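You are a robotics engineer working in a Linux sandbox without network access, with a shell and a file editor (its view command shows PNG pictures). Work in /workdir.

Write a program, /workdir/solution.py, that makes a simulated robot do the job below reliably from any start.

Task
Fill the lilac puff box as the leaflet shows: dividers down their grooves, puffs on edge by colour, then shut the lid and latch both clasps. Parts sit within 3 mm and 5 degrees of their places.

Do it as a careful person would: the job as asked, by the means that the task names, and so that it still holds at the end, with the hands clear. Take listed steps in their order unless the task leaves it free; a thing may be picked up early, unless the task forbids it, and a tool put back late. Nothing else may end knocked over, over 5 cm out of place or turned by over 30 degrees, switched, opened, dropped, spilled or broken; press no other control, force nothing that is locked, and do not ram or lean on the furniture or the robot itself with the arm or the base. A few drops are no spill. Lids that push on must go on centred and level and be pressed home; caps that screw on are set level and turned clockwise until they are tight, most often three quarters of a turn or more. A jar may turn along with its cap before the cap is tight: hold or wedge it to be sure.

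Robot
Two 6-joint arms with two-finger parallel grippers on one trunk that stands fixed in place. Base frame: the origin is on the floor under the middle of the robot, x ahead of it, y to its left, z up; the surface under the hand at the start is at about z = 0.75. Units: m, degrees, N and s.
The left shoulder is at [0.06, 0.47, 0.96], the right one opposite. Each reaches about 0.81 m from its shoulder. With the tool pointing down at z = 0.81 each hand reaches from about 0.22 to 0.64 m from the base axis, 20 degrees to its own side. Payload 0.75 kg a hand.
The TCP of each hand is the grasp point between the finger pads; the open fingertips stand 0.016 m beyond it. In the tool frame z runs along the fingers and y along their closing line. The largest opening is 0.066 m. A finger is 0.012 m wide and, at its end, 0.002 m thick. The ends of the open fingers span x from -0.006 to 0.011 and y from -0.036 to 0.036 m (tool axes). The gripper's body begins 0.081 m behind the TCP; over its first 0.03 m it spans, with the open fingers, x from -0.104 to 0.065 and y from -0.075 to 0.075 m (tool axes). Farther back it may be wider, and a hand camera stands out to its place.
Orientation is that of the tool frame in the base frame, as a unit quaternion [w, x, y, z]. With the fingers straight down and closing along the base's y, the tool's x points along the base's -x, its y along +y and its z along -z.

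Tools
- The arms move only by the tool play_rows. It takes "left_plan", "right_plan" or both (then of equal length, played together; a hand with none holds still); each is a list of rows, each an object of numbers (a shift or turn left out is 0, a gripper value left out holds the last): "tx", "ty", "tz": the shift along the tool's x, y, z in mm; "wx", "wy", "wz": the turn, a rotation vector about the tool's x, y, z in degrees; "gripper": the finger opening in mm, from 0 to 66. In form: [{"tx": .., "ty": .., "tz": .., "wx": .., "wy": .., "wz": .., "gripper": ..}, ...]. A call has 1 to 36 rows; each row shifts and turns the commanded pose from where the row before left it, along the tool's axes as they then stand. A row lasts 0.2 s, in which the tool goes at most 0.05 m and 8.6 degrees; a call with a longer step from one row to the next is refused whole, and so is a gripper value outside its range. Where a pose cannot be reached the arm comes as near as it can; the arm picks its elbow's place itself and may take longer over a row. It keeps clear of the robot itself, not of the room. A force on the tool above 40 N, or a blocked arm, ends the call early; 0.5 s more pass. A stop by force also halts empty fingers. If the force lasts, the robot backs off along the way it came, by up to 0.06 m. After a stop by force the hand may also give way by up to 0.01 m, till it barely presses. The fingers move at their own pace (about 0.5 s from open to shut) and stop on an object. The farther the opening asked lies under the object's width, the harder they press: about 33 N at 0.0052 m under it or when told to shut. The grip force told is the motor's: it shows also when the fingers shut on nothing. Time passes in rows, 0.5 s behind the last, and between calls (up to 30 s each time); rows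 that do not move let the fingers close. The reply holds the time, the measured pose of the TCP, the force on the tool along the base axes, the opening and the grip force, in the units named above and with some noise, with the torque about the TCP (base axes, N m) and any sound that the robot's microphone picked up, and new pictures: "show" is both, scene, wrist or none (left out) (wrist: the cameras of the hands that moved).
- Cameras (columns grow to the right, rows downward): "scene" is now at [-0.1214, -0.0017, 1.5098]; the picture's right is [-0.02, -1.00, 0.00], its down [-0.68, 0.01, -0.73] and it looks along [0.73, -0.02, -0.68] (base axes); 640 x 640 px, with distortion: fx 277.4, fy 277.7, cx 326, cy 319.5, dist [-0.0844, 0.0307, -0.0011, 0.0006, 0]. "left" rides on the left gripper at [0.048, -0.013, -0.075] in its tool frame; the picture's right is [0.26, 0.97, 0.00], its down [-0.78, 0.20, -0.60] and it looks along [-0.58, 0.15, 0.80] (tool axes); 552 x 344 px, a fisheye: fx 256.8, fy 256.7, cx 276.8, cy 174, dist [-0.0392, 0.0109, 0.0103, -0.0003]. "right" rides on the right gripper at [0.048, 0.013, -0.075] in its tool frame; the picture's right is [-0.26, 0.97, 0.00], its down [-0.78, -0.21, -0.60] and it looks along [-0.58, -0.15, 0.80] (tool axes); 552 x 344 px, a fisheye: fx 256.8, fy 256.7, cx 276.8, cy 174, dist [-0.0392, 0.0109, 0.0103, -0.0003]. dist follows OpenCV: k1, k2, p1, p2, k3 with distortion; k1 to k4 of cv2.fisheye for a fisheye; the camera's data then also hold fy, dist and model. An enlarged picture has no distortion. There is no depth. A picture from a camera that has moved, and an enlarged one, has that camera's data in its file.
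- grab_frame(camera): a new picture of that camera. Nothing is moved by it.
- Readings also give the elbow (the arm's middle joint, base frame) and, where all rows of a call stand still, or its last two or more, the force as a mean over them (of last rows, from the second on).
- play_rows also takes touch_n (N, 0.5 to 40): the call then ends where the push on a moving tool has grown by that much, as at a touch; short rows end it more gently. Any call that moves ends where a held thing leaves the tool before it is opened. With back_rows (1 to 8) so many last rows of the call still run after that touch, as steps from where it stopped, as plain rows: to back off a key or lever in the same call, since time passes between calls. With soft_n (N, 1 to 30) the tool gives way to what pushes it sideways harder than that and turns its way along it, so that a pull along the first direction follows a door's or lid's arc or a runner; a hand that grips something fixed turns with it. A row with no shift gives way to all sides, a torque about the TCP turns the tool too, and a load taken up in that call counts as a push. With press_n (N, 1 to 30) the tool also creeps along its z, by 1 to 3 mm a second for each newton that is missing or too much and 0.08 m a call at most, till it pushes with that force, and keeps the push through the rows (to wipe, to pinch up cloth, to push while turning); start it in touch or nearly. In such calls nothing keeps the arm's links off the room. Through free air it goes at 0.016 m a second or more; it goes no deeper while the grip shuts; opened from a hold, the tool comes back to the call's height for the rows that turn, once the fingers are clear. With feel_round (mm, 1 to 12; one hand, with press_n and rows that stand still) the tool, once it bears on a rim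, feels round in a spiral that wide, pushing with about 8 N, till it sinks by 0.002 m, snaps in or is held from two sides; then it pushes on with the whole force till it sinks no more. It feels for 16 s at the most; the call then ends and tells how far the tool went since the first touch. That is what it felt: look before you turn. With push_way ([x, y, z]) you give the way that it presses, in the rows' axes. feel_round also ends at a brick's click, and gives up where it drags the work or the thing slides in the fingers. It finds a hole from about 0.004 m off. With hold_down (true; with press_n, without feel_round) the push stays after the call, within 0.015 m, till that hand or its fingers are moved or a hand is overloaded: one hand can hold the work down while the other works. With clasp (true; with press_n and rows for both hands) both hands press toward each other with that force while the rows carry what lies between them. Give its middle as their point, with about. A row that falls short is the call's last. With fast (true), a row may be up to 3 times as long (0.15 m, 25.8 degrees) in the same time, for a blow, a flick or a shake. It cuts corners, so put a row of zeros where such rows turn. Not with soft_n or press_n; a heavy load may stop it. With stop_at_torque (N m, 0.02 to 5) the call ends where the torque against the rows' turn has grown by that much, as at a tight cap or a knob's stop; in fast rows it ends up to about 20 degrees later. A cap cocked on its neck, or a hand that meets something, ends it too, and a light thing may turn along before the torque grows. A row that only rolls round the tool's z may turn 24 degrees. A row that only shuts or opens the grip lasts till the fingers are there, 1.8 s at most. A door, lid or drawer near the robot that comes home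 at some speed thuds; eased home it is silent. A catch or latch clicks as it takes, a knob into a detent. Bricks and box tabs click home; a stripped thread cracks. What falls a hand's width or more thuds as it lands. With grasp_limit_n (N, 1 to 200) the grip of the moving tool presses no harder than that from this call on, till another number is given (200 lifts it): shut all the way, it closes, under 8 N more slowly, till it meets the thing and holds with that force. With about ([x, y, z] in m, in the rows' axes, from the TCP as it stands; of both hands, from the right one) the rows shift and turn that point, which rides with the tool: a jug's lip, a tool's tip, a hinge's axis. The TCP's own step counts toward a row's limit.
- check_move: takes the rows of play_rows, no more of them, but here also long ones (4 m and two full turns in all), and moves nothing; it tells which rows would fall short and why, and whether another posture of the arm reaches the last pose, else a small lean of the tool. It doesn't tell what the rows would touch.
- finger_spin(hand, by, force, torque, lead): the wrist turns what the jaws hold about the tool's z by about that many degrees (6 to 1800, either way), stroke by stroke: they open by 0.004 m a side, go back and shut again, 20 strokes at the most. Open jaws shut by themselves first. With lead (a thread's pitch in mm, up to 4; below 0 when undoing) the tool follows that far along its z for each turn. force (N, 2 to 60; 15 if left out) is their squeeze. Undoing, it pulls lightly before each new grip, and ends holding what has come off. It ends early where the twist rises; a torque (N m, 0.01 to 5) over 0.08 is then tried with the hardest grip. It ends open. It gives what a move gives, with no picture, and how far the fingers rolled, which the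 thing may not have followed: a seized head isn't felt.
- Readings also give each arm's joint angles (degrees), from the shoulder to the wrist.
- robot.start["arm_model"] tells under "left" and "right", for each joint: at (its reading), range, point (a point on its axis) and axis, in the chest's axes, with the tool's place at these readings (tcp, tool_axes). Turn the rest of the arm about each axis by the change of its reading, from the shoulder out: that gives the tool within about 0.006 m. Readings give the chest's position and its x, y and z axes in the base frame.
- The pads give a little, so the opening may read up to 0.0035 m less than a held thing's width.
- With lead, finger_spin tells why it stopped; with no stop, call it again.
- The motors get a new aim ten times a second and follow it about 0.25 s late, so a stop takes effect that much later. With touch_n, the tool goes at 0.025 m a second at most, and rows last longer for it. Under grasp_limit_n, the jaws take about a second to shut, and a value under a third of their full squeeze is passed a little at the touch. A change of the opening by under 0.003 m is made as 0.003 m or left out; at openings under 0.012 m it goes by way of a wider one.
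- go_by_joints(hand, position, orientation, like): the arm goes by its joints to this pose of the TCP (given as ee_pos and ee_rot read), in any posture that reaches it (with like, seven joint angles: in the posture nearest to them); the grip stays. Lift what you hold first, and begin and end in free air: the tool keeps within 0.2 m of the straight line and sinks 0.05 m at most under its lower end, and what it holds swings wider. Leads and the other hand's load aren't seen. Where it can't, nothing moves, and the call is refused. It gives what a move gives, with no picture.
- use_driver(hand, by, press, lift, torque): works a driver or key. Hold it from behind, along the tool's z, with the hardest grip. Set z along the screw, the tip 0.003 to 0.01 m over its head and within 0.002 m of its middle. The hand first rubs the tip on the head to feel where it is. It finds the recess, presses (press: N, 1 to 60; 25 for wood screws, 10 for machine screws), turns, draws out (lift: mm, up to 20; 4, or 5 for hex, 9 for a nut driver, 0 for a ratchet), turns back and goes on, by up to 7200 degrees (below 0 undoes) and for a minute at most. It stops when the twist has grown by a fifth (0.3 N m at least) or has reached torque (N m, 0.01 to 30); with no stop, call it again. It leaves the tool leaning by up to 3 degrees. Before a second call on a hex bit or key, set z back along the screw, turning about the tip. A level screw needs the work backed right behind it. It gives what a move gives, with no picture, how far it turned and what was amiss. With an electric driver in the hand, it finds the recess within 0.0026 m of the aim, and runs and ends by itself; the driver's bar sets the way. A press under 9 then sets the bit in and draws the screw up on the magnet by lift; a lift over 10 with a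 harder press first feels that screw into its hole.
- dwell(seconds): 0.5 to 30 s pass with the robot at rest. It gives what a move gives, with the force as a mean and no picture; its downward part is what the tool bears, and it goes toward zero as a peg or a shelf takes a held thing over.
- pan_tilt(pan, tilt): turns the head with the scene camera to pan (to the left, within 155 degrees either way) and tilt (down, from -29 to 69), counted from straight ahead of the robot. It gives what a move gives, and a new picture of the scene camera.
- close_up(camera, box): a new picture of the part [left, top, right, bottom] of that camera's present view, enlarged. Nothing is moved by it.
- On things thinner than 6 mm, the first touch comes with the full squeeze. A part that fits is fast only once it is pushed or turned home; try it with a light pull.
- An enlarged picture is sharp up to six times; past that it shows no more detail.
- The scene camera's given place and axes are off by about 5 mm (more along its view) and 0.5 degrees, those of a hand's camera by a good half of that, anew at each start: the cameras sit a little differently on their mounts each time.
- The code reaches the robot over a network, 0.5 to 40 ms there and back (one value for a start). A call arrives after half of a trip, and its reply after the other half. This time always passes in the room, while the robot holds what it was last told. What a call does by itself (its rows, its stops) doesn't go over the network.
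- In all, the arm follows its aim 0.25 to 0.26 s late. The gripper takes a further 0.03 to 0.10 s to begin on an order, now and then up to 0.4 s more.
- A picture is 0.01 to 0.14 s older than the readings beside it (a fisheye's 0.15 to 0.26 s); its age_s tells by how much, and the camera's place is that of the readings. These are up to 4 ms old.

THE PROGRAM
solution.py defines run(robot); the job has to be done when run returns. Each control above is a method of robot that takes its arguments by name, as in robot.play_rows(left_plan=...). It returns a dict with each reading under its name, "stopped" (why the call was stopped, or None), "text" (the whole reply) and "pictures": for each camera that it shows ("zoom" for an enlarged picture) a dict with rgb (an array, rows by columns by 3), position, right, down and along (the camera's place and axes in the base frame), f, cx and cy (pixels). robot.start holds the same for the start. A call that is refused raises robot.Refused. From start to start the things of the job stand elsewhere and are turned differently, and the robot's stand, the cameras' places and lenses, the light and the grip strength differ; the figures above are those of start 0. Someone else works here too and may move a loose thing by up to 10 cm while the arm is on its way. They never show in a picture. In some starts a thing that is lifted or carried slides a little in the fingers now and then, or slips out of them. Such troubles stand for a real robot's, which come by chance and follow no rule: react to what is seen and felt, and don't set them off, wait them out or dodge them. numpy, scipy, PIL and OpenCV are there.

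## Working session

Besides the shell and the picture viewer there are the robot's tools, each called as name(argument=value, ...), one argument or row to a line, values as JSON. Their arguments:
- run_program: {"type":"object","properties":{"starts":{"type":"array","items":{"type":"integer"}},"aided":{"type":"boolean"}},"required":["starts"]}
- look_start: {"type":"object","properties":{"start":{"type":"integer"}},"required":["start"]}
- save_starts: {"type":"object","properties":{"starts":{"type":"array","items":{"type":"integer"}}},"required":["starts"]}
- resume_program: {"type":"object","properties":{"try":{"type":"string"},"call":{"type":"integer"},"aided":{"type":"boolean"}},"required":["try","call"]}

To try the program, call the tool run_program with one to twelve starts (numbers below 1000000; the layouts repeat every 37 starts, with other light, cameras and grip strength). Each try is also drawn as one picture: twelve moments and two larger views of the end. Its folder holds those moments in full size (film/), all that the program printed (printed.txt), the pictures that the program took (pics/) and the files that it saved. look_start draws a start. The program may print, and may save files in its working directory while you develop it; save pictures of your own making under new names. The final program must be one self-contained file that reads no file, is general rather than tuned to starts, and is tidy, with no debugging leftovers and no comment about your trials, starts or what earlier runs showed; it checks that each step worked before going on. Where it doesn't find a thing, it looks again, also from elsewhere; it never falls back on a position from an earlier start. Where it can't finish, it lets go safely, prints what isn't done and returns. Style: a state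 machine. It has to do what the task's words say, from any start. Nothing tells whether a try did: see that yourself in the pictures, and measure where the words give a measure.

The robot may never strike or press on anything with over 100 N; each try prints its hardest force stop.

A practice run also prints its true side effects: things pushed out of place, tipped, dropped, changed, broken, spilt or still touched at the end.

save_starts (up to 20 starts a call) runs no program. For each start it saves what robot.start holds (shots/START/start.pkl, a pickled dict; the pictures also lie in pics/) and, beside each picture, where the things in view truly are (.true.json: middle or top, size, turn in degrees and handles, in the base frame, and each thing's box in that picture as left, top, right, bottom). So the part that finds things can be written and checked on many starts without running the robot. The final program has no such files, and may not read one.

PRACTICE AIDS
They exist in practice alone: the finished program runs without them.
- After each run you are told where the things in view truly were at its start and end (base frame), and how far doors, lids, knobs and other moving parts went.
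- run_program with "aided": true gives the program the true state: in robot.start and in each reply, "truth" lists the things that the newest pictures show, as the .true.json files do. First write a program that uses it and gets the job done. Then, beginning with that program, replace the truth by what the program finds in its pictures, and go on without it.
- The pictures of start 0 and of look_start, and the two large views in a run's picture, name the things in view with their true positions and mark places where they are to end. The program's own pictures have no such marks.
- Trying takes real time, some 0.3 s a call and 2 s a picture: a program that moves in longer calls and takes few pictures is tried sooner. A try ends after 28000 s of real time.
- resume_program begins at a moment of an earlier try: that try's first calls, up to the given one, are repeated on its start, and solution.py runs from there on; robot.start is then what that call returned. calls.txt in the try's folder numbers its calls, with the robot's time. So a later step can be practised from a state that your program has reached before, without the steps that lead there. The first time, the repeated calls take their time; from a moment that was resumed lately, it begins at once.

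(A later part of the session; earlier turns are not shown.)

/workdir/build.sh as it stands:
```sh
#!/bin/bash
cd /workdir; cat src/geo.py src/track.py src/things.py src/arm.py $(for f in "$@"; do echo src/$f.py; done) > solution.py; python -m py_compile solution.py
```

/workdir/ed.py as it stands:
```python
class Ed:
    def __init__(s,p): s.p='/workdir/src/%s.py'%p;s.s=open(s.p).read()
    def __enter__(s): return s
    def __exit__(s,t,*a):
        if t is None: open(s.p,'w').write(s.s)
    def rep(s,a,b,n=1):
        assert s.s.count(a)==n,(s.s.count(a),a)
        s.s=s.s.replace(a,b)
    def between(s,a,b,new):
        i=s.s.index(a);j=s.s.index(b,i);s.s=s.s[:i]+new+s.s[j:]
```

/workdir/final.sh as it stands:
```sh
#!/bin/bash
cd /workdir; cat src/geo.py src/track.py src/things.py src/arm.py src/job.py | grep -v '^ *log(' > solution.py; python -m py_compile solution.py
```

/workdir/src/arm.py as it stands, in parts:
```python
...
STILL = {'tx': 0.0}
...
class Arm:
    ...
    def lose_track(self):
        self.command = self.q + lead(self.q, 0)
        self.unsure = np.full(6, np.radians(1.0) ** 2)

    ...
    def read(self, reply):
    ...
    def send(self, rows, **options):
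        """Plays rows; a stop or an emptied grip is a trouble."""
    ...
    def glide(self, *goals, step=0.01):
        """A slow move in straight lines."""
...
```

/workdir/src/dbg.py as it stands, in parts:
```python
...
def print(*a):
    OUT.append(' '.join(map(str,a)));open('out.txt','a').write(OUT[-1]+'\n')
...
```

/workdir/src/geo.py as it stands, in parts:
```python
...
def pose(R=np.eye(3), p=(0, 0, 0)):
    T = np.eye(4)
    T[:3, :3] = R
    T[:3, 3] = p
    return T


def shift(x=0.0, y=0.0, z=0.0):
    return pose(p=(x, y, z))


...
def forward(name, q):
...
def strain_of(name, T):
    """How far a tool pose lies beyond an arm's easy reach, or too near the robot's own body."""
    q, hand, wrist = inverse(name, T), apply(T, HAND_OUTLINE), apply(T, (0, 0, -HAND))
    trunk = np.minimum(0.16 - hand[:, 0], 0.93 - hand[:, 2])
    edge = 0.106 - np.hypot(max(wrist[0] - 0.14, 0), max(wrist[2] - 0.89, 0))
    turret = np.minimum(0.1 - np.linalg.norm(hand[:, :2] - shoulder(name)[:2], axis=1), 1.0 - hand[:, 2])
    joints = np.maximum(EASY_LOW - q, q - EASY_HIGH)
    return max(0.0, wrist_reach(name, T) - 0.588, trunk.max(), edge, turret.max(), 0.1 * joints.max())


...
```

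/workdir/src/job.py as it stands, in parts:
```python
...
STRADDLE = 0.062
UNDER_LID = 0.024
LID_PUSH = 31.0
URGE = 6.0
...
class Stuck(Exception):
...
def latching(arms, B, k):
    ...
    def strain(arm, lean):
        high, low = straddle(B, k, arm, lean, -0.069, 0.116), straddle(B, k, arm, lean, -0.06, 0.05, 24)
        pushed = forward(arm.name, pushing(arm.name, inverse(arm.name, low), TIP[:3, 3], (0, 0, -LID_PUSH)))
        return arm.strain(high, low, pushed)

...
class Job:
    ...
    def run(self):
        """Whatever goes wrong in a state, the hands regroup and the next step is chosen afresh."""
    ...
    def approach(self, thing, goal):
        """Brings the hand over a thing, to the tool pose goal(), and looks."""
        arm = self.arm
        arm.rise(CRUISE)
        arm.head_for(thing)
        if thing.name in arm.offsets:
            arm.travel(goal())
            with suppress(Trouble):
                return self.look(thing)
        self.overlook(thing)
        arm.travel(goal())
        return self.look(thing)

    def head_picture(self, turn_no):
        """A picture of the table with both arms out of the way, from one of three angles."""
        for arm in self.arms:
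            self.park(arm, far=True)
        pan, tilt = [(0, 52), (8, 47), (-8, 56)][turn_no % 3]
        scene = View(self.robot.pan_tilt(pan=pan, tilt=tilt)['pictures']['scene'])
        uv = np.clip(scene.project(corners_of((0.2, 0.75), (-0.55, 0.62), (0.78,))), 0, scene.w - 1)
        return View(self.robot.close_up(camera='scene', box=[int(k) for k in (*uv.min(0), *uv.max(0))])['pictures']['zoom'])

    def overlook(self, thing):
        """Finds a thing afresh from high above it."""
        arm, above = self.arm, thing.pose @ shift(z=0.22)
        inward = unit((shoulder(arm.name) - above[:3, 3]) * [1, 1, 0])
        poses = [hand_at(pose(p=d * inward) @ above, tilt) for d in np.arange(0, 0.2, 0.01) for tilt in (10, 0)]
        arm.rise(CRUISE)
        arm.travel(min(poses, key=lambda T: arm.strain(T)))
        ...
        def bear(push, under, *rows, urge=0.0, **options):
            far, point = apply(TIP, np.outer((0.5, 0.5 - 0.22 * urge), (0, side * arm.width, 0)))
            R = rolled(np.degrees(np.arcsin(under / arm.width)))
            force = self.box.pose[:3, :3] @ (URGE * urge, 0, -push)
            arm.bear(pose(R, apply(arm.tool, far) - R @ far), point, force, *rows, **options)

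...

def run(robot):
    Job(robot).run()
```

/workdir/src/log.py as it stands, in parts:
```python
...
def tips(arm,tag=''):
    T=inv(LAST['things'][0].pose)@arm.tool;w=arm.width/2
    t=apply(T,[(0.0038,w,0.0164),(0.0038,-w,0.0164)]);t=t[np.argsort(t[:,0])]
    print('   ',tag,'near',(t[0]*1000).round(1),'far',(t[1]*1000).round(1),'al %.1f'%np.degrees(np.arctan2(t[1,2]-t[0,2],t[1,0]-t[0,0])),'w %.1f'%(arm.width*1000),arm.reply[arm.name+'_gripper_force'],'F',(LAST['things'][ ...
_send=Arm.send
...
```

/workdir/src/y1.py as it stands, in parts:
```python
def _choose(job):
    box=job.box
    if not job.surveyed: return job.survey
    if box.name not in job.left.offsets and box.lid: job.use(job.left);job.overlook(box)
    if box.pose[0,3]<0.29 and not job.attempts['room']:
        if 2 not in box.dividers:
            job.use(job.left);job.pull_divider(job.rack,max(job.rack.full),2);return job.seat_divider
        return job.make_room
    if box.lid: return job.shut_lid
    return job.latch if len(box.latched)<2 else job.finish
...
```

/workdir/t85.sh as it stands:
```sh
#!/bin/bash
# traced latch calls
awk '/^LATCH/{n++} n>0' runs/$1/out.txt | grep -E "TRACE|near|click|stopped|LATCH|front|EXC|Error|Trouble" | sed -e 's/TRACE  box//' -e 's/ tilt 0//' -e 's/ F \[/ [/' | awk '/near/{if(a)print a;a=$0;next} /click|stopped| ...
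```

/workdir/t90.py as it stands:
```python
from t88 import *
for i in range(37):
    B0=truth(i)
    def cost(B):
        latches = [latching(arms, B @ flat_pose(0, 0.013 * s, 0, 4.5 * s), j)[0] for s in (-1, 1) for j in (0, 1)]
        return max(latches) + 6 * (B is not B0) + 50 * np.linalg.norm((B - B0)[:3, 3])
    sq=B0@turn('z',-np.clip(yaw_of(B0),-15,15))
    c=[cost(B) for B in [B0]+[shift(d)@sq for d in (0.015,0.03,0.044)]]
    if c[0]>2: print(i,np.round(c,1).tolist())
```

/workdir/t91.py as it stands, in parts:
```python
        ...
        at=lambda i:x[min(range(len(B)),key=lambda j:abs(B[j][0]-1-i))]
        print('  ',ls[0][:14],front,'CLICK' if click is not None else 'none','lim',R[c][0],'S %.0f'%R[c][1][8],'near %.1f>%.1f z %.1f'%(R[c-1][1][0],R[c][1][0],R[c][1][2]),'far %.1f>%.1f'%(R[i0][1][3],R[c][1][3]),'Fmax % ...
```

```bash
cd /workdir && python - <<'E'
from ed import Ed
with Ed('geo') as e:
    e.rep("edge = 0.106 -","edge = 0.101 -")
with Ed('job') as e:
    e.rep("return arm.strain(high, low, pushed)","return arm.strain(high, low, shift(-0.01) @ pushed)")
    s=open('src/job.py').read()
    a=s.index("        with suppress(Trouble):\n            for push, under in");b=s.index("def run(robot)")
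    e.rep(s[a:b],'''        with suppress(Trouble):
            for push in (7, 15, 23):
                bear(push, 0.019, STILL)
            bear(LID_PUSH, 0.02, {'gripper': 42.0}, grasp_limit_n=6)
            for step in range(6, 38, 2):
                under = np.interp(step, (6, 8, 20, 36), (0.022, 0.0243, 0.0245, 0.027))
                bear(LID_PUSH, under, {'gripper': 42.0}, urge=max(step - 20, 0) / 12, grasp_limit_n=min(step, 28))
                if arm.clicks or arm.width < 0.05:
                    break
        arm.send([{'gripper': 42.0}, STILL, STILL], grasp_limit_n=8)
        bear(LID_PUSH, 0.0215, {'gripper': 42.0}, STILL, grasp_limit_n=2)
        arm.send([{'gripper': 66.0}, STILL, STILL])
        if arm.force[2] > 16:
            for push in (16, 7, 1):
                bear(push, 0.0215, STILL)
        else:
            arm.lose_track()
        arm.glide(shift(z=0.008) @ arm.tool, step=0.003)


''')
    e.rep("UNDER_LID = 0.024\n","")
with Ed('log') as e:
    e.rep("'F',(LAST['things'][0].pose[:3,:3].T@arm.force).round(1))","'F',(LAST['things'][0].pose[:3,:3].T@arm.force).round(1),'M %.2f'%((arm.reply[arm.name+'_ft_torque']-np.cross(LAST['things'][0].pose[:3,:3]@(t[1]-T[:3,3]),arm.force))@LAST['things'][0].pose[:3,1]))")
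with Ed('y1') as e:
    e.rep("    if box.lid: return job.shut_lid","    if box.pose[0,3]>0.34 and box.pose[1,3]<0.1: job.attempts['left sweeps']=3\n    if box.lid: return job.shut_lid")
    e.rep("box.pose[0,3]<0.29 and","box.pose[0,3]<0.325 and box.pose[1,3]<0.1 and")
E
sed -i 's/r\[1\]\[9:\]/r[1][9:12]/; s/.Fmax %.0f.%max/'"'M %.2f'%R[c-1][1][-1],'Fmax %.0f'"'%max/' t91.py; python t90.py; ./build.sh job log tr y1
```

```text
4 [5.6, 7.8, 8.5, 9.2]
13 [53.0, 44.5, 31.5, 18.6]
15 [3.0, 7.8, 8.5, 9.2]
18 [10.0, 11.4, 8.5, 9.2]
19 [4.0, 7.8, 8.5, 9.2]
21 [9.8, 12.8, 13.3, 13.6]
32 [5.2, 16.4, 17.6, 18.4]
34 [4.5, 10.0, 9.5, 9.2]
```

run_program(
  starts=[609,505,425,21],
  aided=true,
)

```text
start 609: the program ran to its end; ended at 190 s after 179 calls; force stops 0; side effects: none; picture: runs/076_start609/film.png
truly, at the start (base frame, m): lilac puff box middle [0.432, 0.078, 0.779], turned -89.0 degrees; divider middle [0.503, 0.449, 0.785], turned -82.0 degrees; divider middle [0.508, 0.411, 0.785], turned -82.0 degrees; divider middle [0.514, 0.374, 0.785], turned -82.0 degrees; divider middle [0.519, 0.336, 0.785], turned -82.0 degrees; divider middle [0.524, 0.298, 0.785], turned -82.0 degrees; brown cushion puff middle [0.509, -0.133, 0.785], turned 6.0 degrees; brown cushion puff middle [0.604, -0.28, 0.785], turned 6.0 degrees; purple cushion puff middle [0.44, -0.245, 0.785], turned 6.0 degrees; purple cushion puff middle [0.594, -0.177, 0.785], turned 6.0 degrees; pink cushion puff middle [0.524, -0.288, 0.785], turned 6.0 degrees; pink cushion puff middle [0.429, -0.141, 0.785], turned 6.0 degrees; yellow cushion puff middle [0.514, -0.185, 0.785], turned 6.0 degrees; yellow cushion puff middle [0.599, -0.228, 0.785], turned 6.0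 degrees; green cushion puff middle [0.434, -0.193, 0.785], turned 6.0 degrees; green cushion puff middle [0.519, -0.237, 0.785], turned 6.0 degrees
truly, at the end (base frame, m): lilac puff box middle [0.418, 0.109, 0.779], turned -84.0 degrees; divider middle [0.503, 0.449, 0.785], turned -82.0 degrees; divider middle [0.508, 0.411, 0.785], turned -82.0 degrees; divider middle [0.514, 0.374, 0.785], turned -82.0 degrees; divider middle [0.519, 0.336, 0.785], turned -82.0 degrees; divider middle [0.524, 0.298, 0.785], turned -82.0 degrees; brown cushion puff middle [0.509, -0.111, 0.778], turned -93.0 degrees; brown cushion puff middle [0.604, -0.279, 0.785], turned 5.0 degrees; purple cushion puff middle [0.44, -0.243, 0.785], turned 6.0 degrees; purple cushion puff middle [0.594, -0.176, 0.785], turned 5.0 degrees; pink cushion puff middle [0.525, -0.287, 0.785], turned 5.0 degrees; pink cushion puff middle [0.429, -0.14, 0.785], turned 6.0 degrees; yellow cushion puff middle [0.514, -0.184, 0.785], turned 6.0 degrees; yellow cushion puff middle [0.599, -0.227, 0.785], turned 5.0 degrees; green cushion puff middle [0.435, -0.192, 0.785], turned 6.0 degrees; green cushion puff middle [0.519, -0.235, 0.785], turned 5.0 degrees
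Not done: 5 dividers to set in, 12 puffs to set in place
Done score: n 15 worst P1 526.1 P5 422.9 P3 409.9 yaw 9

start 505: the program ran to its end; ended at 253 s after 245 calls; force stops 0; side effects: none; picture: runs/076_start505/film.png
truly, at the start (base frame, m): lilac puff box middle [0.373, 0.09, 0.779], turned -79.0 degrees; divider middle [0.384, 0.438, 0.785], turned -89.0 degrees; divider middle [0.384, 0.4, 0.785], turned -89.0 degrees; divider middle [0.384, 0.362, 0.785], turned -89.0 degrees; divider middle [0.385, 0.324, 0.785], turned -89.0 degrees; divider middle [0.385, 0.286, 0.785], turned -89.0 degrees; brown cushion puff middle [0.419, -0.157, 0.785], turned -15.0 degrees; brown cushion puff middle [0.457, -0.329, 0.785], turned -15.0 degrees; purple cushion puff middle [0.315, -0.237, 0.785], turned -15.0 degrees; purple cushion puff middle [0.483, -0.228, 0.785], turned -15.0 degrees; pink cushion puff middle [0.379, -0.308, 0.785], turned -15.0 degrees; pink cushion puff middle [0.342, -0.137, 0.785], turned -15.0 degrees; yellow cushion puff middle [0.406, -0.208, 0.785], turned -15.0 degrees; yellow cushion puff middle [0.47, -0.278, 0.785], turned -15.0 degrees; green cushion puff middle [0.329, -0.187, 0.785], turned -15.0 degrees; green cushion puff middle [0.393, -0.258, 0.785], turned -15.0 degrees
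truly, at the end (base frame, m): lilac puff box middle [0.364, 0.117, 0.779], turned -68.0 degrees; divider middle [0.383, 0.446, 0.785], turned -91.0 degrees; divider middle [0.383, 0.408, 0.785], turned -91.0 degrees; divider middle [0.382, 0.37, 0.785], turned -91.0 degrees; divider middle [0.381, 0.332, 0.785], turned -91.0 degrees; divider middle [0.381, 0.294, 0.785], turned -91.0 degrees; brown cushion puff middle [0.419, -0.157, 0.785], turned -15.0 degrees; brown cushion puff middle [0.457, -0.329, 0.785], turned -15.0 degrees; purple cushion puff middle [0.315, -0.237, 0.785], turned -15.0 degrees; purple cushion puff middle [0.483, -0.228, 0.785], turned -15.0 degrees; pink cushion puff middle [0.379, -0.308, 0.785], turned -15.0 degrees; pink cushion puff middle [0.342, -0.137, 0.785], turned -15.0 degrees; yellow cushion puff middle [0.406, -0.208, 0.785], turned -15.0 degrees; yellow cushion puff middle [0.47, -0.278, 0.785], turned -15.0 degrees; green cushion puff middle [0.329, -0.187, 0.785], turned -15.0 degrees; green cushion puff middle [0.393, -0.258, 0.785], turned -15.0 degrees
Trouble: no clasp shows at the front of the box
Not done: 5 dividers to set in, 12 puffs to set in place
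Done score: n 15 worst P1 555.8 P5 438.4 P3 422.2 yaw 37

start 425: the program ran to its end; ended at 245 s after 225 calls; force stops 0; side effects: none; picture: runs/076_start425/film.png
truly, at the start (base frame, m): lilac puff box middle [0.318, 0.045, 0.779], turned -64.0 degrees; divider middle [0.359, 0.423, 0.785], turned -68.0 degrees; divider middle [0.373, 0.388, 0.785], turned -68.0 degrees; divider middle [0.388, 0.353, 0.785], turned -68.0 degrees; divider middle [0.402, 0.318, 0.785], turned -68.0 degrees; divider middle [0.416, 0.282, 0.785], turned -68.0 degrees; brown cushion puff middle [0.368, -0.183, 0.785], turned -15.0 degrees; brown cushion puff middle [0.405, -0.355, 0.785], turned -15.0 degrees; purple cushion puff middle [0.264, -0.263, 0.785], turned -15.0 degrees; purple cushion puff middle [0.432, -0.254, 0.785], turned -15.0 degrees; pink cushion puff middle [0.328, -0.334, 0.785], turned -15.0 degrees; pink cushion puff middle [0.291, -0.162, 0.785], turned -15.0 degrees; yellow cushion puff middle [0.355, -0.233, 0.785], turned -15.0 degrees; yellow cushion puff middle [0.418, -0.304, 0.785], turned -15.0 degrees; green cushion puff middle [0.277, -0.213, 0.785], turned -15.0 degrees; green cushion puff middle [0.341, -0.284, 0.785], turned -15.0 degrees
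truly, at the end (base frame, m): lilac puff box middle [0.336, 0.057, 0.779], turned -74.0 degrees; divider middle [0.359, 0.424, 0.785], turned -68.0 degrees; divider middle [0.373, 0.388, 0.785], turned -68.0 degrees; divider middle [0.388, 0.353, 0.785], turned -68.0 degrees; divider middle [0.402, 0.318, 0.785], turned -68.0 degrees; divider middle [0.339, 0.057, 0.781], turned -74.0 degrees; brown cushion puff middle [0.368, -0.183, 0.785], turned -15.0 degrees; brown cushion puff middle [0.405, -0.355, 0.785], turned -15.0 degrees; purple cushion puff middle [0.264, -0.263, 0.785], turned -15.0 degrees; purple cushion puff middle [0.432, -0.254, 0.785], turned -15.0 degrees; pink cushion puff middle [0.328, -0.334, 0.785], turned -15.0 degrees; pink cushion puff middle [0.291, -0.162, 0.785], turned -15.0 degrees; yellow cushion puff middle [0.355, -0.233, 0.785], turned -15.0 degrees; yellow cushion puff middle [0.418, -0.304, 0.785], turned -15.0 degrees; green cushion puff middle [0.277, -0.213, 0.785], turned -15.0 degrees; green cushion puff middle [0.341, -0.284, 0.785], turned -15.0 degrees
ROOM [ 17.3 -12.4   0. ] [  0.    0.  -15.9] 8.104511495738123 8.064016601722132
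Not done: 4 dividers to set in, 12 puffs to set in place
Done score: n 15 worst P1 518.6 P5 404.3 P3 382.7 yaw 31

start 21: the program ran to its end; ended at 173 s after 168 calls; force stops 0; side effects: none; picture: runs/076_start21/film.png
truly, at the start (base frame, m): lilac puff box middle [0.389, 0.175, 0.779], turned -94.0 degrees; divider middle [0.43, 0.539, 0.785], turned -85.0 degrees; divider middle [0.434, 0.501, 0.785], turned -85.0 degrees; divider middle [0.437, 0.463, 0.785], turned -85.0 degrees; divider middle [0.44, 0.425, 0.785], turned -85.0 degrees; divider middle [0.443, 0.387, 0.785], turned -85.0 degrees; brown cushion puff middle [0.344, -0.087, 0.785], turned 25.0 degrees; brown cushion puff middle [0.482, -0.196, 0.785], turned 25.0 degrees; purple cushion puff middle [0.315, -0.215, 0.785], turned 25.0 degrees; purple cushion puff middle [0.438, -0.101, 0.785], turned 25.0 degrees; pink cushion puff middle [0.409, -0.229, 0.785], turned 25.0 degrees; pink cushion puff middle [0.271, -0.121, 0.785], turned 25.0 degrees; yellow cushion puff middle [0.366, -0.135, 0.785], turned 25.0 degrees; yellow cushion puff middle [0.46, -0.149, 0.785], turned 25.0 degrees; green cushion puff middle [0.293, -0.168, 0.785], turned 25.0 degrees; green cushion puff middle [0.387, -0.182, 0.785], turned 25.0 degrees
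truly, at the end (base frame, m): lilac puff box middle [0.388, 0.157, 0.779], turned -98.0 degrees; divider middle [0.435, 0.519, 0.785], turned -87.0 degrees; divider middle [0.437, 0.48, 0.785], turned -87.0 degrees; divider middle [0.439, 0.443, 0.785], turned -87.0 degrees; divider middle [0.441, 0.405, 0.785], turned -87.0 degrees; divider middle [0.443, 0.366, 0.785], turned -87.0 degrees; brown cushion puff middle [0.344, -0.087, 0.785], turned 25.0 degrees; brown cushion puff middle [0.482, -0.196, 0.785], turned 25.0 degrees; purple cushion puff middle [0.315, -0.215, 0.785], turned 25.0 degrees; purple cushion puff middle [0.438, -0.101, 0.785], turned 25.0 degrees; pink cushion puff middle [0.409, -0.229, 0.785], turned 25.0 degrees; pink cushion puff middle [0.271, -0.121, 0.785], turned 25.0 degrees; yellow cushion puff middle [0.366, -0.135, 0.785], turned 25.0 degrees; yellow cushion puff middle [0.46, -0.149, 0.785], turned 25.0 degrees; green cushion puff middle [0.293, -0.168, 0.785], turned 25.0 degrees; green cushion puff middle [0.387, -0.182, 0.785], turned 25.0 degrees
Not done: 5 dividers to set in, 12 puffs to set in place
Done score: n 15 worst P1 459.6 P3 436.3 P5 399.2 yaw 33
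```

```bash
cd /workdir; python t91.py 076; ./t85.sh 076_start505 | awk 'NR>7' | head -26 | cut -c1-120
```

```text
076_start21
    0 left 30 3.0 ['0.0745'] CLICK lim 14 S 13 near -58.0>-57.9 z 50.8 far -3.1>-3.5 M -0.04 Fmax 33 box x: sq 0 clk 0 rel 0 end 0 y 0 
    0 left 30 3.0 ['0.0622']
    1 right 10 1. ['0.0748'] CLICK lim 24 S 19 near -58.0>-57.6 z 50.4 far -6.7>-6.7 M 0.46 Fmax 36 box x: sq 0 clk 0 rel 0 end 1 y 0 
    1 right 10 1. ['0.0620']
076_start425
    0 left 10 1.0 ['0.0769'] CLICK lim 26 S 21 near -59.9>-58.1 z 50.6 far -4.7>-6.0 M 0.56 Fmax 32 box x: sq 0 clk 0 rel 0 end 0 y 0 
    0 left 10 1.0 ['0.0621']
    1 right 10 1. ['0.0749'] CLICK lim 24 S 17 near -58.7>-57.8 z 50.1 far -4.3>-3.7 M 0.51 Fmax 34 box x: sq 0 clk 0 rel 0 end 0 y 0 
    1 right 10 1. ['0.0625']
076_start505
    0 left 10 1.0 ['None']
    0 left 10 1.0 ['0.0771'] CLICK lim 28 S 24 near -60.9>-58.7 z 50.1 far -5.7>-14.7 M 0.73 Fmax 35 box x: sq 0 clk 0 rel 1 end 1 y 1 
    0 left 10 1.0 ['0.0621']
    1 right 10 1. ['0.0751'] CLICK lim 18 S 16 near -58.1>-57.1 z 51.2 far -3.2>-2.6 M 0.09 Fmax 35 box x: sq 0 clk 0 rel 1 end 1 y 1 
    1 right 10 1. ['0.0620']
076_start609
    0 left 10 1.0 ['0.0778'] CLICK lim 24 S 19 near -59.6>-58.9 z 49.7 far -4.2>-5.6 M 0.79 Fmax 35 box x: sq 0 clk 0 rel 0 end -1 y 1 
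    0 left 10 1.0 ['0.0620']
    1 right 10 1. ['0.0754'] CLICK lim 26 S 21 near -57.6>-56.8 z 49.7 far -4.2>-5.2 M 0.80 Fmax 36 box x: sq 0 clk 0 rel 1 end 1 y -0 
    1 right 10 1. ['0.0621']
 | [368. 108.] 16.0 
 | [367. 113. 780.] 20.0 
 | [369. 115. 786.] 21.0 tilt 3 
 | [365. 118. 796.] 21.0 tilt 7 
 | [360. 118. 794.] 21.0 tilt 6 
 | [361. 117. 791.] 22.0 tilt 5 
 | [362. 115.] 22.0 
 | [362. 115.] 22.0 
 | [362. 115.] 22.0 
 | [362. 115.] 22.0 
 | [362. 115.] 22.0 
 | [362. 115.] 22.0 
 |TRACE latch box [362. 115.] 22.0 
LATCH 0 left 10 1.0
 front 0.07718995390218181
 n [-67.4 75.9 76.9] f [-8.5 75.9 96.1] al 18.0 w 62.0 0.1 [1.3 0.4 3.5] M 0.17
 n [-67.4 78.2 75.2] f [-8.4 78.3 94.3] al 18.0 w 62.0 0.1 [ 0.3 -7.5 -3. ] M -0.09
 n [-64.6 77.3 55.6] f [-5.6 77.1 75. ] al 18.1 w 62.0 0.0 [-0.7 0.2 4.9] M 0.07 | [362. 115.] 22.0 
 n [-65.5 78. 55.7] f [-6.1 77.9 74.7] al 17.8 w 62.3 0.7 [0.2 2.5 2.8] M -0.02 | [362. 115.] 22.0 
 n [-65.9 78. 55.3] f [-6. 77.9 74.4] al 17.7 w 62.9 2.5 [ 0.9 -1.2 16.1] M -0.01 | [362. 115.] 22.0 
 n [-66.2 78.1 55.2] f [-5.9 78. 74.4] al 17.7 w 63.3 4.3 [ 1.3 -2.6 20.6] M -0.26 | [362. 115.] 22.0 
 6 n [-66.3 77.7 54.9] f [-5.7 78.3 74.4] al 17.9 w 63.7 5.5 [ 0.6 -1.8 29.7] M -0.07 | [362. 115.] 22.0 
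 6 n [-65.2 77.3 53.3] f [-5.5 78. 74.5] al 19.5 w 63.3 3.9 [ 0.8 -2.6 32.5] M 0.13 | [362. 115.] 22.0 
 8 n [-62.3 77.4 51.8] f [-5.6 78.3 74.4] al 21.7 w 61.0 7.2 [ 1.7 0.7 30. ] M 0.41 | [362. 115.] 22.0 
 10 n [-61.5 77.1 51. ] f [-5.3 78.4 74.3] al 22.5 w 60.8 8.2 [ 1. 0.2 32.6] M 1.08 | [362. 115.] 22.0 
 12 n [-61.3 77.1 50.7] f [-5.4 78.3 74.2] al 22.8 w 60.6 11.7 [ 1.4 0.1 35.2] M 1.12 | [362. 115.] 22.0 
```

```bash
cd /workdir && ./t85.sh 076_start505 | awk 'NR>33' | head -18 | cut -c1-120; ./t85.sh 076_start609 | grep -A6 '^ 2 n' | cut -c1-120;  grep -E "LID|front" runs/076_start505/out.txt; awk '/^LID/{n++} n==1&&/TRACE/' runs/076_start505/out.txt | tr -s ' ' | cut -c10-45 | tr '\n' ';'
```

```text
 14 n [-61.5 77.1 50.9] f [-5.8 78.2 74.4] al 22.9 w 60.5 11.4 [ 0.4 1.7 34.8] M 1.20 | [362. 115.] 22.0 
 16 n [-61.5 77.2 50.9] f [-6.5 78.4 74.3] al 23.1 w 59.8 15.2 [ 0.2 4.1 29.8] M 0.83 | [362. 115.] 22.0 
 18 n [-61.4 77.1 50.8] f [-7.5 78.3 74.2] al 23.4 w 58.8 15.5 [ 1.1 1.8 30.4] M 0.94 | [362. 115.] 22.0 
 20 n [-61.5 77.1 50.8] f [-8.5 78.2 74.3] al 23.9 w 58.0 18.4 [ 0.7 -0.4 30.7] M 0.66 | [362. 115.] 22.0 
 22 n [-61.5 77.3 50.9] f [-10. 78.4 74.4] al 24.5 w 56.6 17.7 [-0.1 0.2 28.9] M 0.67 | [362. 115.] 22.0 
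 24 n [-61.3 77.4 51. ] f [-11.8 78.5 74.2] al 25.1 w 54.7 20.0 [-0.8 0.2 29.1] M 0.82 | [362. 115.] 22.0 
 26 n [-60.9 77.2 50.8] f [-14.1 78.3 74.2] al 26.6 w 52.4 23.2 [-3.1 1.1 28.9] M 0.73 | [362. 115.] 22.0 
 heard click
 28 n [-58.7 77.3 50.1] f [-14.7 78.4 73.9] al 28.4 w 50.1 24.3 [-3.1 0.8 30.8] M 0.81 | [362. 115.] 22.0 
 8 n [-59. 77.4 49.9] f [-14.7 78.4 73.9] al 28.4 w 50.4 10.7 [-4.3 -0.9 31.6] M 0.36 | [362. 115.] 22.0 
 2 n [-67.4 78.8 49.4] f [-14.9 78.4 74. ] al 25.0 w 58.0 5.3 [-0.3 0.1 27.9] M -0.24 | [362. 115.] 22.0 
 n [-73.3 78.8 46.3] f [-13.5 78.5 73.8] al 24.7 w 65.9 0.1 [-0.7 -0.5 26. ] M -0.10 | [363. 116.] 22.0 
 n [-75.7 78.7 52.8] f [-13.4 78.5 74.4] al 19.2 w 65.9 0.3 [ 0.1 0.8 18.8] M -0.27 | [363. 116.] 22.0 
 n [-75.9 78.3 53.2] f [-13.6 78.4 74.6] al 19.0 w 65.9 0.1 [-1.9 2. 9.1] M -0.17 | [363. 116.] 22.0 
 n [-75.9 78.1 53.3] f [-13.6 78.3 74.8] al 19.1 w 65.9 0.1 [-0.9 -2.9 3.8] M 0.01 | [363. 116.] 22.0 
 n [-75.6 77.6 61. ] f [-13.4 77.7 82.7] al 19.3 w 65.9 0.0 [ 0.3 1. -5.9] M -0.25 | [363. 116.] 22.0 
 |TRACE latch box [363. 116.] 22.0 
LATCH 0 left 10 1.0
 2 n [-65.2 76.6 51. ] f [-5.7 76.8 73.9] al 21.1 w 63.8 4.6 [-2.1 -0.2 30.3] M -0.03 | [422. 102.] 5.0 
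 n [-64.1 77. 52. ] f [-2.7 77.4 76.4] al 21.6 w 66.1 0.0 [ 2.2 -0.8 1.5] M 0.03 | [422. 102.] 5.0 
 n [-63.8 81. 46.7] f [-3.9 81.2 74.7] al 25.0 w 66.1 0.1 [ 4. -6.2 6.6] M -0.22 | [421. 103.] 5.0 
 |TRACE latch box [421. 103.] 5.0 
LATCH 0 left 10 1.0
 front 0.0620277574478791
 |TRACE latch box [417. 109.] 6.0 
--
 2 n [-62.4 -78. 51.2] f [ -5.5 -78.1 73.8] al 21.7 w 61.2 4.6 [-3.8 -4.5 25.5] M -0.28 | [417. 109.] 6.0 
 n [-66. -77.7 49.8] f [ -4.6 -77.8 74.1] al 21.6 w 66.1 0.9 [-4.4 -2.5 27.1] M -0.10 | [418. 109.] 6.0 
 n [-67.7 -77.2 52.5] f [ -5.3 -77.3 74.4] al 19.3 w 66.1 0.0 [-2.2 -2.1 13. ] M -0.22 | [418. 109.] 6.0 
 n [-68. -77.3 53.1] f [ -5.5 -77.2 74.5] al 18.9 w 66.1 0.0 [-0.7 -1.3 6.8] M -0.13 | [418. 109.] 6.0 
 n [-68.2 -77.2 53.3] f [ -5.7 -77.3 74.7] al 18.9 w 66.1 0.0 [-4. -3.4 1.4] M -0.13 | [418. 109.] 6.0 
 n [-68.6 -77.2 60.1] f [ -6. -77.2 81.3] al 18.7 w 66.1 0.0 [ 0.7 1.5 -6.1] M -0.29 | [418. 109.] 6.0 
 |TRACE latch box [418. 109.] 6.0 
LID right (58, -62, -80) 3.0
    front None
Trouble: no clasp shows at the front of the box
LID right (58, -62, -80) 7.0
    front 0.07718995390218181
    front 0.062139324740945225
    front 0.07510208251596664
    front 0.0620187748034844
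 [373. 90. 779.] 11.0 tilt 0 ; [373. 90. 779.] 11.0 tilt 0 ; [373. 90. 779.] 11.0 tilt 0 ; [373. 90. 779.] 11.0 tilt 0 ; [367. 104. 779.] 14.0 tilt 0 ; [367. 107. 779.] 15.0 tilt 0 ; [368. 108. 779.] 15.0 tilt 0 ; [370. 109. 783.] 16.0 tilt 4 ; [368. 108. 779.] 16.0 tilt 0 ; [368. 108. 779.] 16.0 tilt 0 ; [368. 108. 779.] 16.0 tilt 0 ; [368. 108. 779.] 16.0 tilt 0 ; [368. 108. 779.] 16.0 tilt 0 ; [368. 108. 779.] 16.0 tilt 0 ; [368. 108. 779.] 16.0 tilt 0 ;ch box [368. 108. 779.] 16.0 tilt 0 ;t_lid box [368. 108. 779.] 16.0 tilt;
```

```bash
cd /workdir && python - <<'E'
from ed import Ed
with Ed('log') as e:
    e.rep("            if r.get('heard'): print","            if LAST.get('state')=='latch' and k=='play_rows':\n                x=[l for l in r['text'].split('\\n') if not l.startswith(('left_','right_','clock','chest','head','heard'))]\n                if x!=LAST.get('text'): LAST['text']=x;open('text.txt','a').write('%d %s\\n'%(s.n,x))\n            if r.get('heard'): print")
E
python - <<'E'
from t83 import *
np.set_printoptions(precision=1)
for f,a in (('075_start609',0),('076_start609',0)):
    L=[eval(l) for l in open('runs/%s/press.txt'%f)]
    i=[n for n,l in enumerate(L) if l[2].get('grasp_limit_n')==2][0]
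    for l in L[i-1:i+5]:
        if l[0]=='left': print(l[2],len(l[1]),np.sum([[r.get(k,0) for k in('tx','ty','tz','wx','wy','wz')] for r in l[1]],0),[r['gripper'] for r in l[1] if 'gripper' in r],np.degrees(l[3]),forward('left',np.array(l[3]))[:3,3]*1000,l[4])
    print()
E
```

```text
{'grasp_limit_n': 8} 3 [0. 0. 0. 0. 0. 0.] [42.0] [-51.3  15.1 124.7  43.5  21.7  -6.9] [354.7 183.1 828.7] [-9.6, -3.6, 30.9]
{'grasp_limit_n': 2} 3 [0. 0. 0. 0. 0. 0.] [55.8] [-51.3  14.8 124.7  43.8  21.6  -7. ] [355.3 182.4 830.7] [0.1, -2.5, 1.5]
{} 16 [-32.2  11.3 -22.3  -1.6  -4.9   1.7] [] [-50.4  13.6 128.8  56.3  15.2 -17.2] [352.2 184.5 829.6] [2.4, -4.1, -3.8]
{} 2 [0. 0. 0. 0. 0. 0.] [66.0] [-50.4  13.6 128.8  56.5  15.2 -17.2] [352.4 184.8 829.7] [1.5, -2.4, -3.6]

{'grasp_limit_n': 8} 3 [0. 0. 0. 0. 0. 0.] [42.0] [-51.7  18.8 118.9  41.5  22.2  -0.8] [370.6 156.9 828.6] [-0.1, -3.9, 32.0]
{'grasp_limit_n': 2} 5 [-1.6 -0.5 -2.8  3.1  0.2 -0.2] [42.0] [-50.4  18.5 117.6  31.   23.3  10.6] [370.2 158.4 830. ] [-2.1, -0.4, 30.3]
{} 3 [0. 0. 0. 0. 0. 0.] [66.0] [-50.4  18.3 117.7  32.1  23.3   9.7] [371.9 159.  831.8] [2.3, -0.5, 1.5]
{} 8 [ -5.2   8.2 -11.3  -0.7  -0.6  -0.1] [] [-50.6  17.3 122.4  44.8  16.9  -2.2] [366.3 162.  827.5] [4.7, -5.7, 6.6]
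```

```bash
cd /workdir && python - <<'E'
from t83 import *
np.set_printoptions(precision=1)
R=[]
for f in sorted(glob.glob('runs/*/press.txt')):
    L=[eval(l) for l in open(f)]
    for a,b in zip(L,L[1:]):
        if len(a)<6 or a[0]!=b[0]: continue
        if a[4][2]>15 and any('gripper' in r for r in b[1]) and not any(abs(r.get(k,0))>0 for r in b[1] for k in('tx','ty','tz','wx')):
            g=[r['gripper'] for r in b[1] if 'gripper' in r][0]
            if g>42: R.append((b[4][2]<8,np.linalg.norm(a[4]),a[4][2],f[5:-10],a[0][0],round(g),b[2].get('grasp_limit_n'),a[2].get('grasp_limit_n'),round(np.degrees(a[3][4]))))
print('vanish',[(round(r[1],1),)+r[2:] for r in R if r[0]])
N=[r for r in R if not r[0]];print(len(N),np.sort([r[1] for r in N])[::-1][:40])
print([(round(r[1],1),)+r[2:] for r in N if r[5]==66])
E
```

```text
vanish [(np.float64(27.9), 26.65, '063_start510', 'l', 62, None, 2, 35), (np.float64(24.6), 24.59, '070_start508', 'r', 57, 8, 10, 28), (np.float64(27.6), 26.43, '072_start600', 'l', 56, 8, 26, 30), (np.float64(25.8), 25.1, '072_start609', 'l', 57, 8, 28, 20), (np.float64(32.6), 30.9, '075_start609', 'l', 56, 2, 8, 22), (np.float64(30.4), 30.3, '076_start609', 'l', 66, None, 2, 23)]
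96 [33.9 33.9 33.6 33.4 33.1 33.1 33.  32.7 32.7 32.6 32.3 31.5 31.4 31.3 31.2 31.2 31.  30.9 30.9 30.8 30.8 30.8 30.5 30.3 30.1 29.9 29.9 29.5 29.4 29.3 29.  29.  28.8 28.6 28.5 28.5 28.4 28.2 27.9
 27.8]
[(np.float64(31.2), 31.1, '076_start21', 'l', 66, None, 2, 23), (np.float64(29.9), 27.9, '076_start21', 'r', 66, None, 2, 63), (np.float64(28.4), 28.4, '076_start425', 'l', 66, None, 2, 37), (np.float64(26.9), 26.1, '076_start425', 'r', 66, None, 2, 31), (np.float64(27.9), 27.9, '076_start505', 'l', 66, None, 2, 37), (np.float64(30.8), 27.5, '076_start505', 'r', 66, None, 2, 43), (np.float64(26.2), 25.5, '076_start609', 'r', 66, None, 2, 45)]
```

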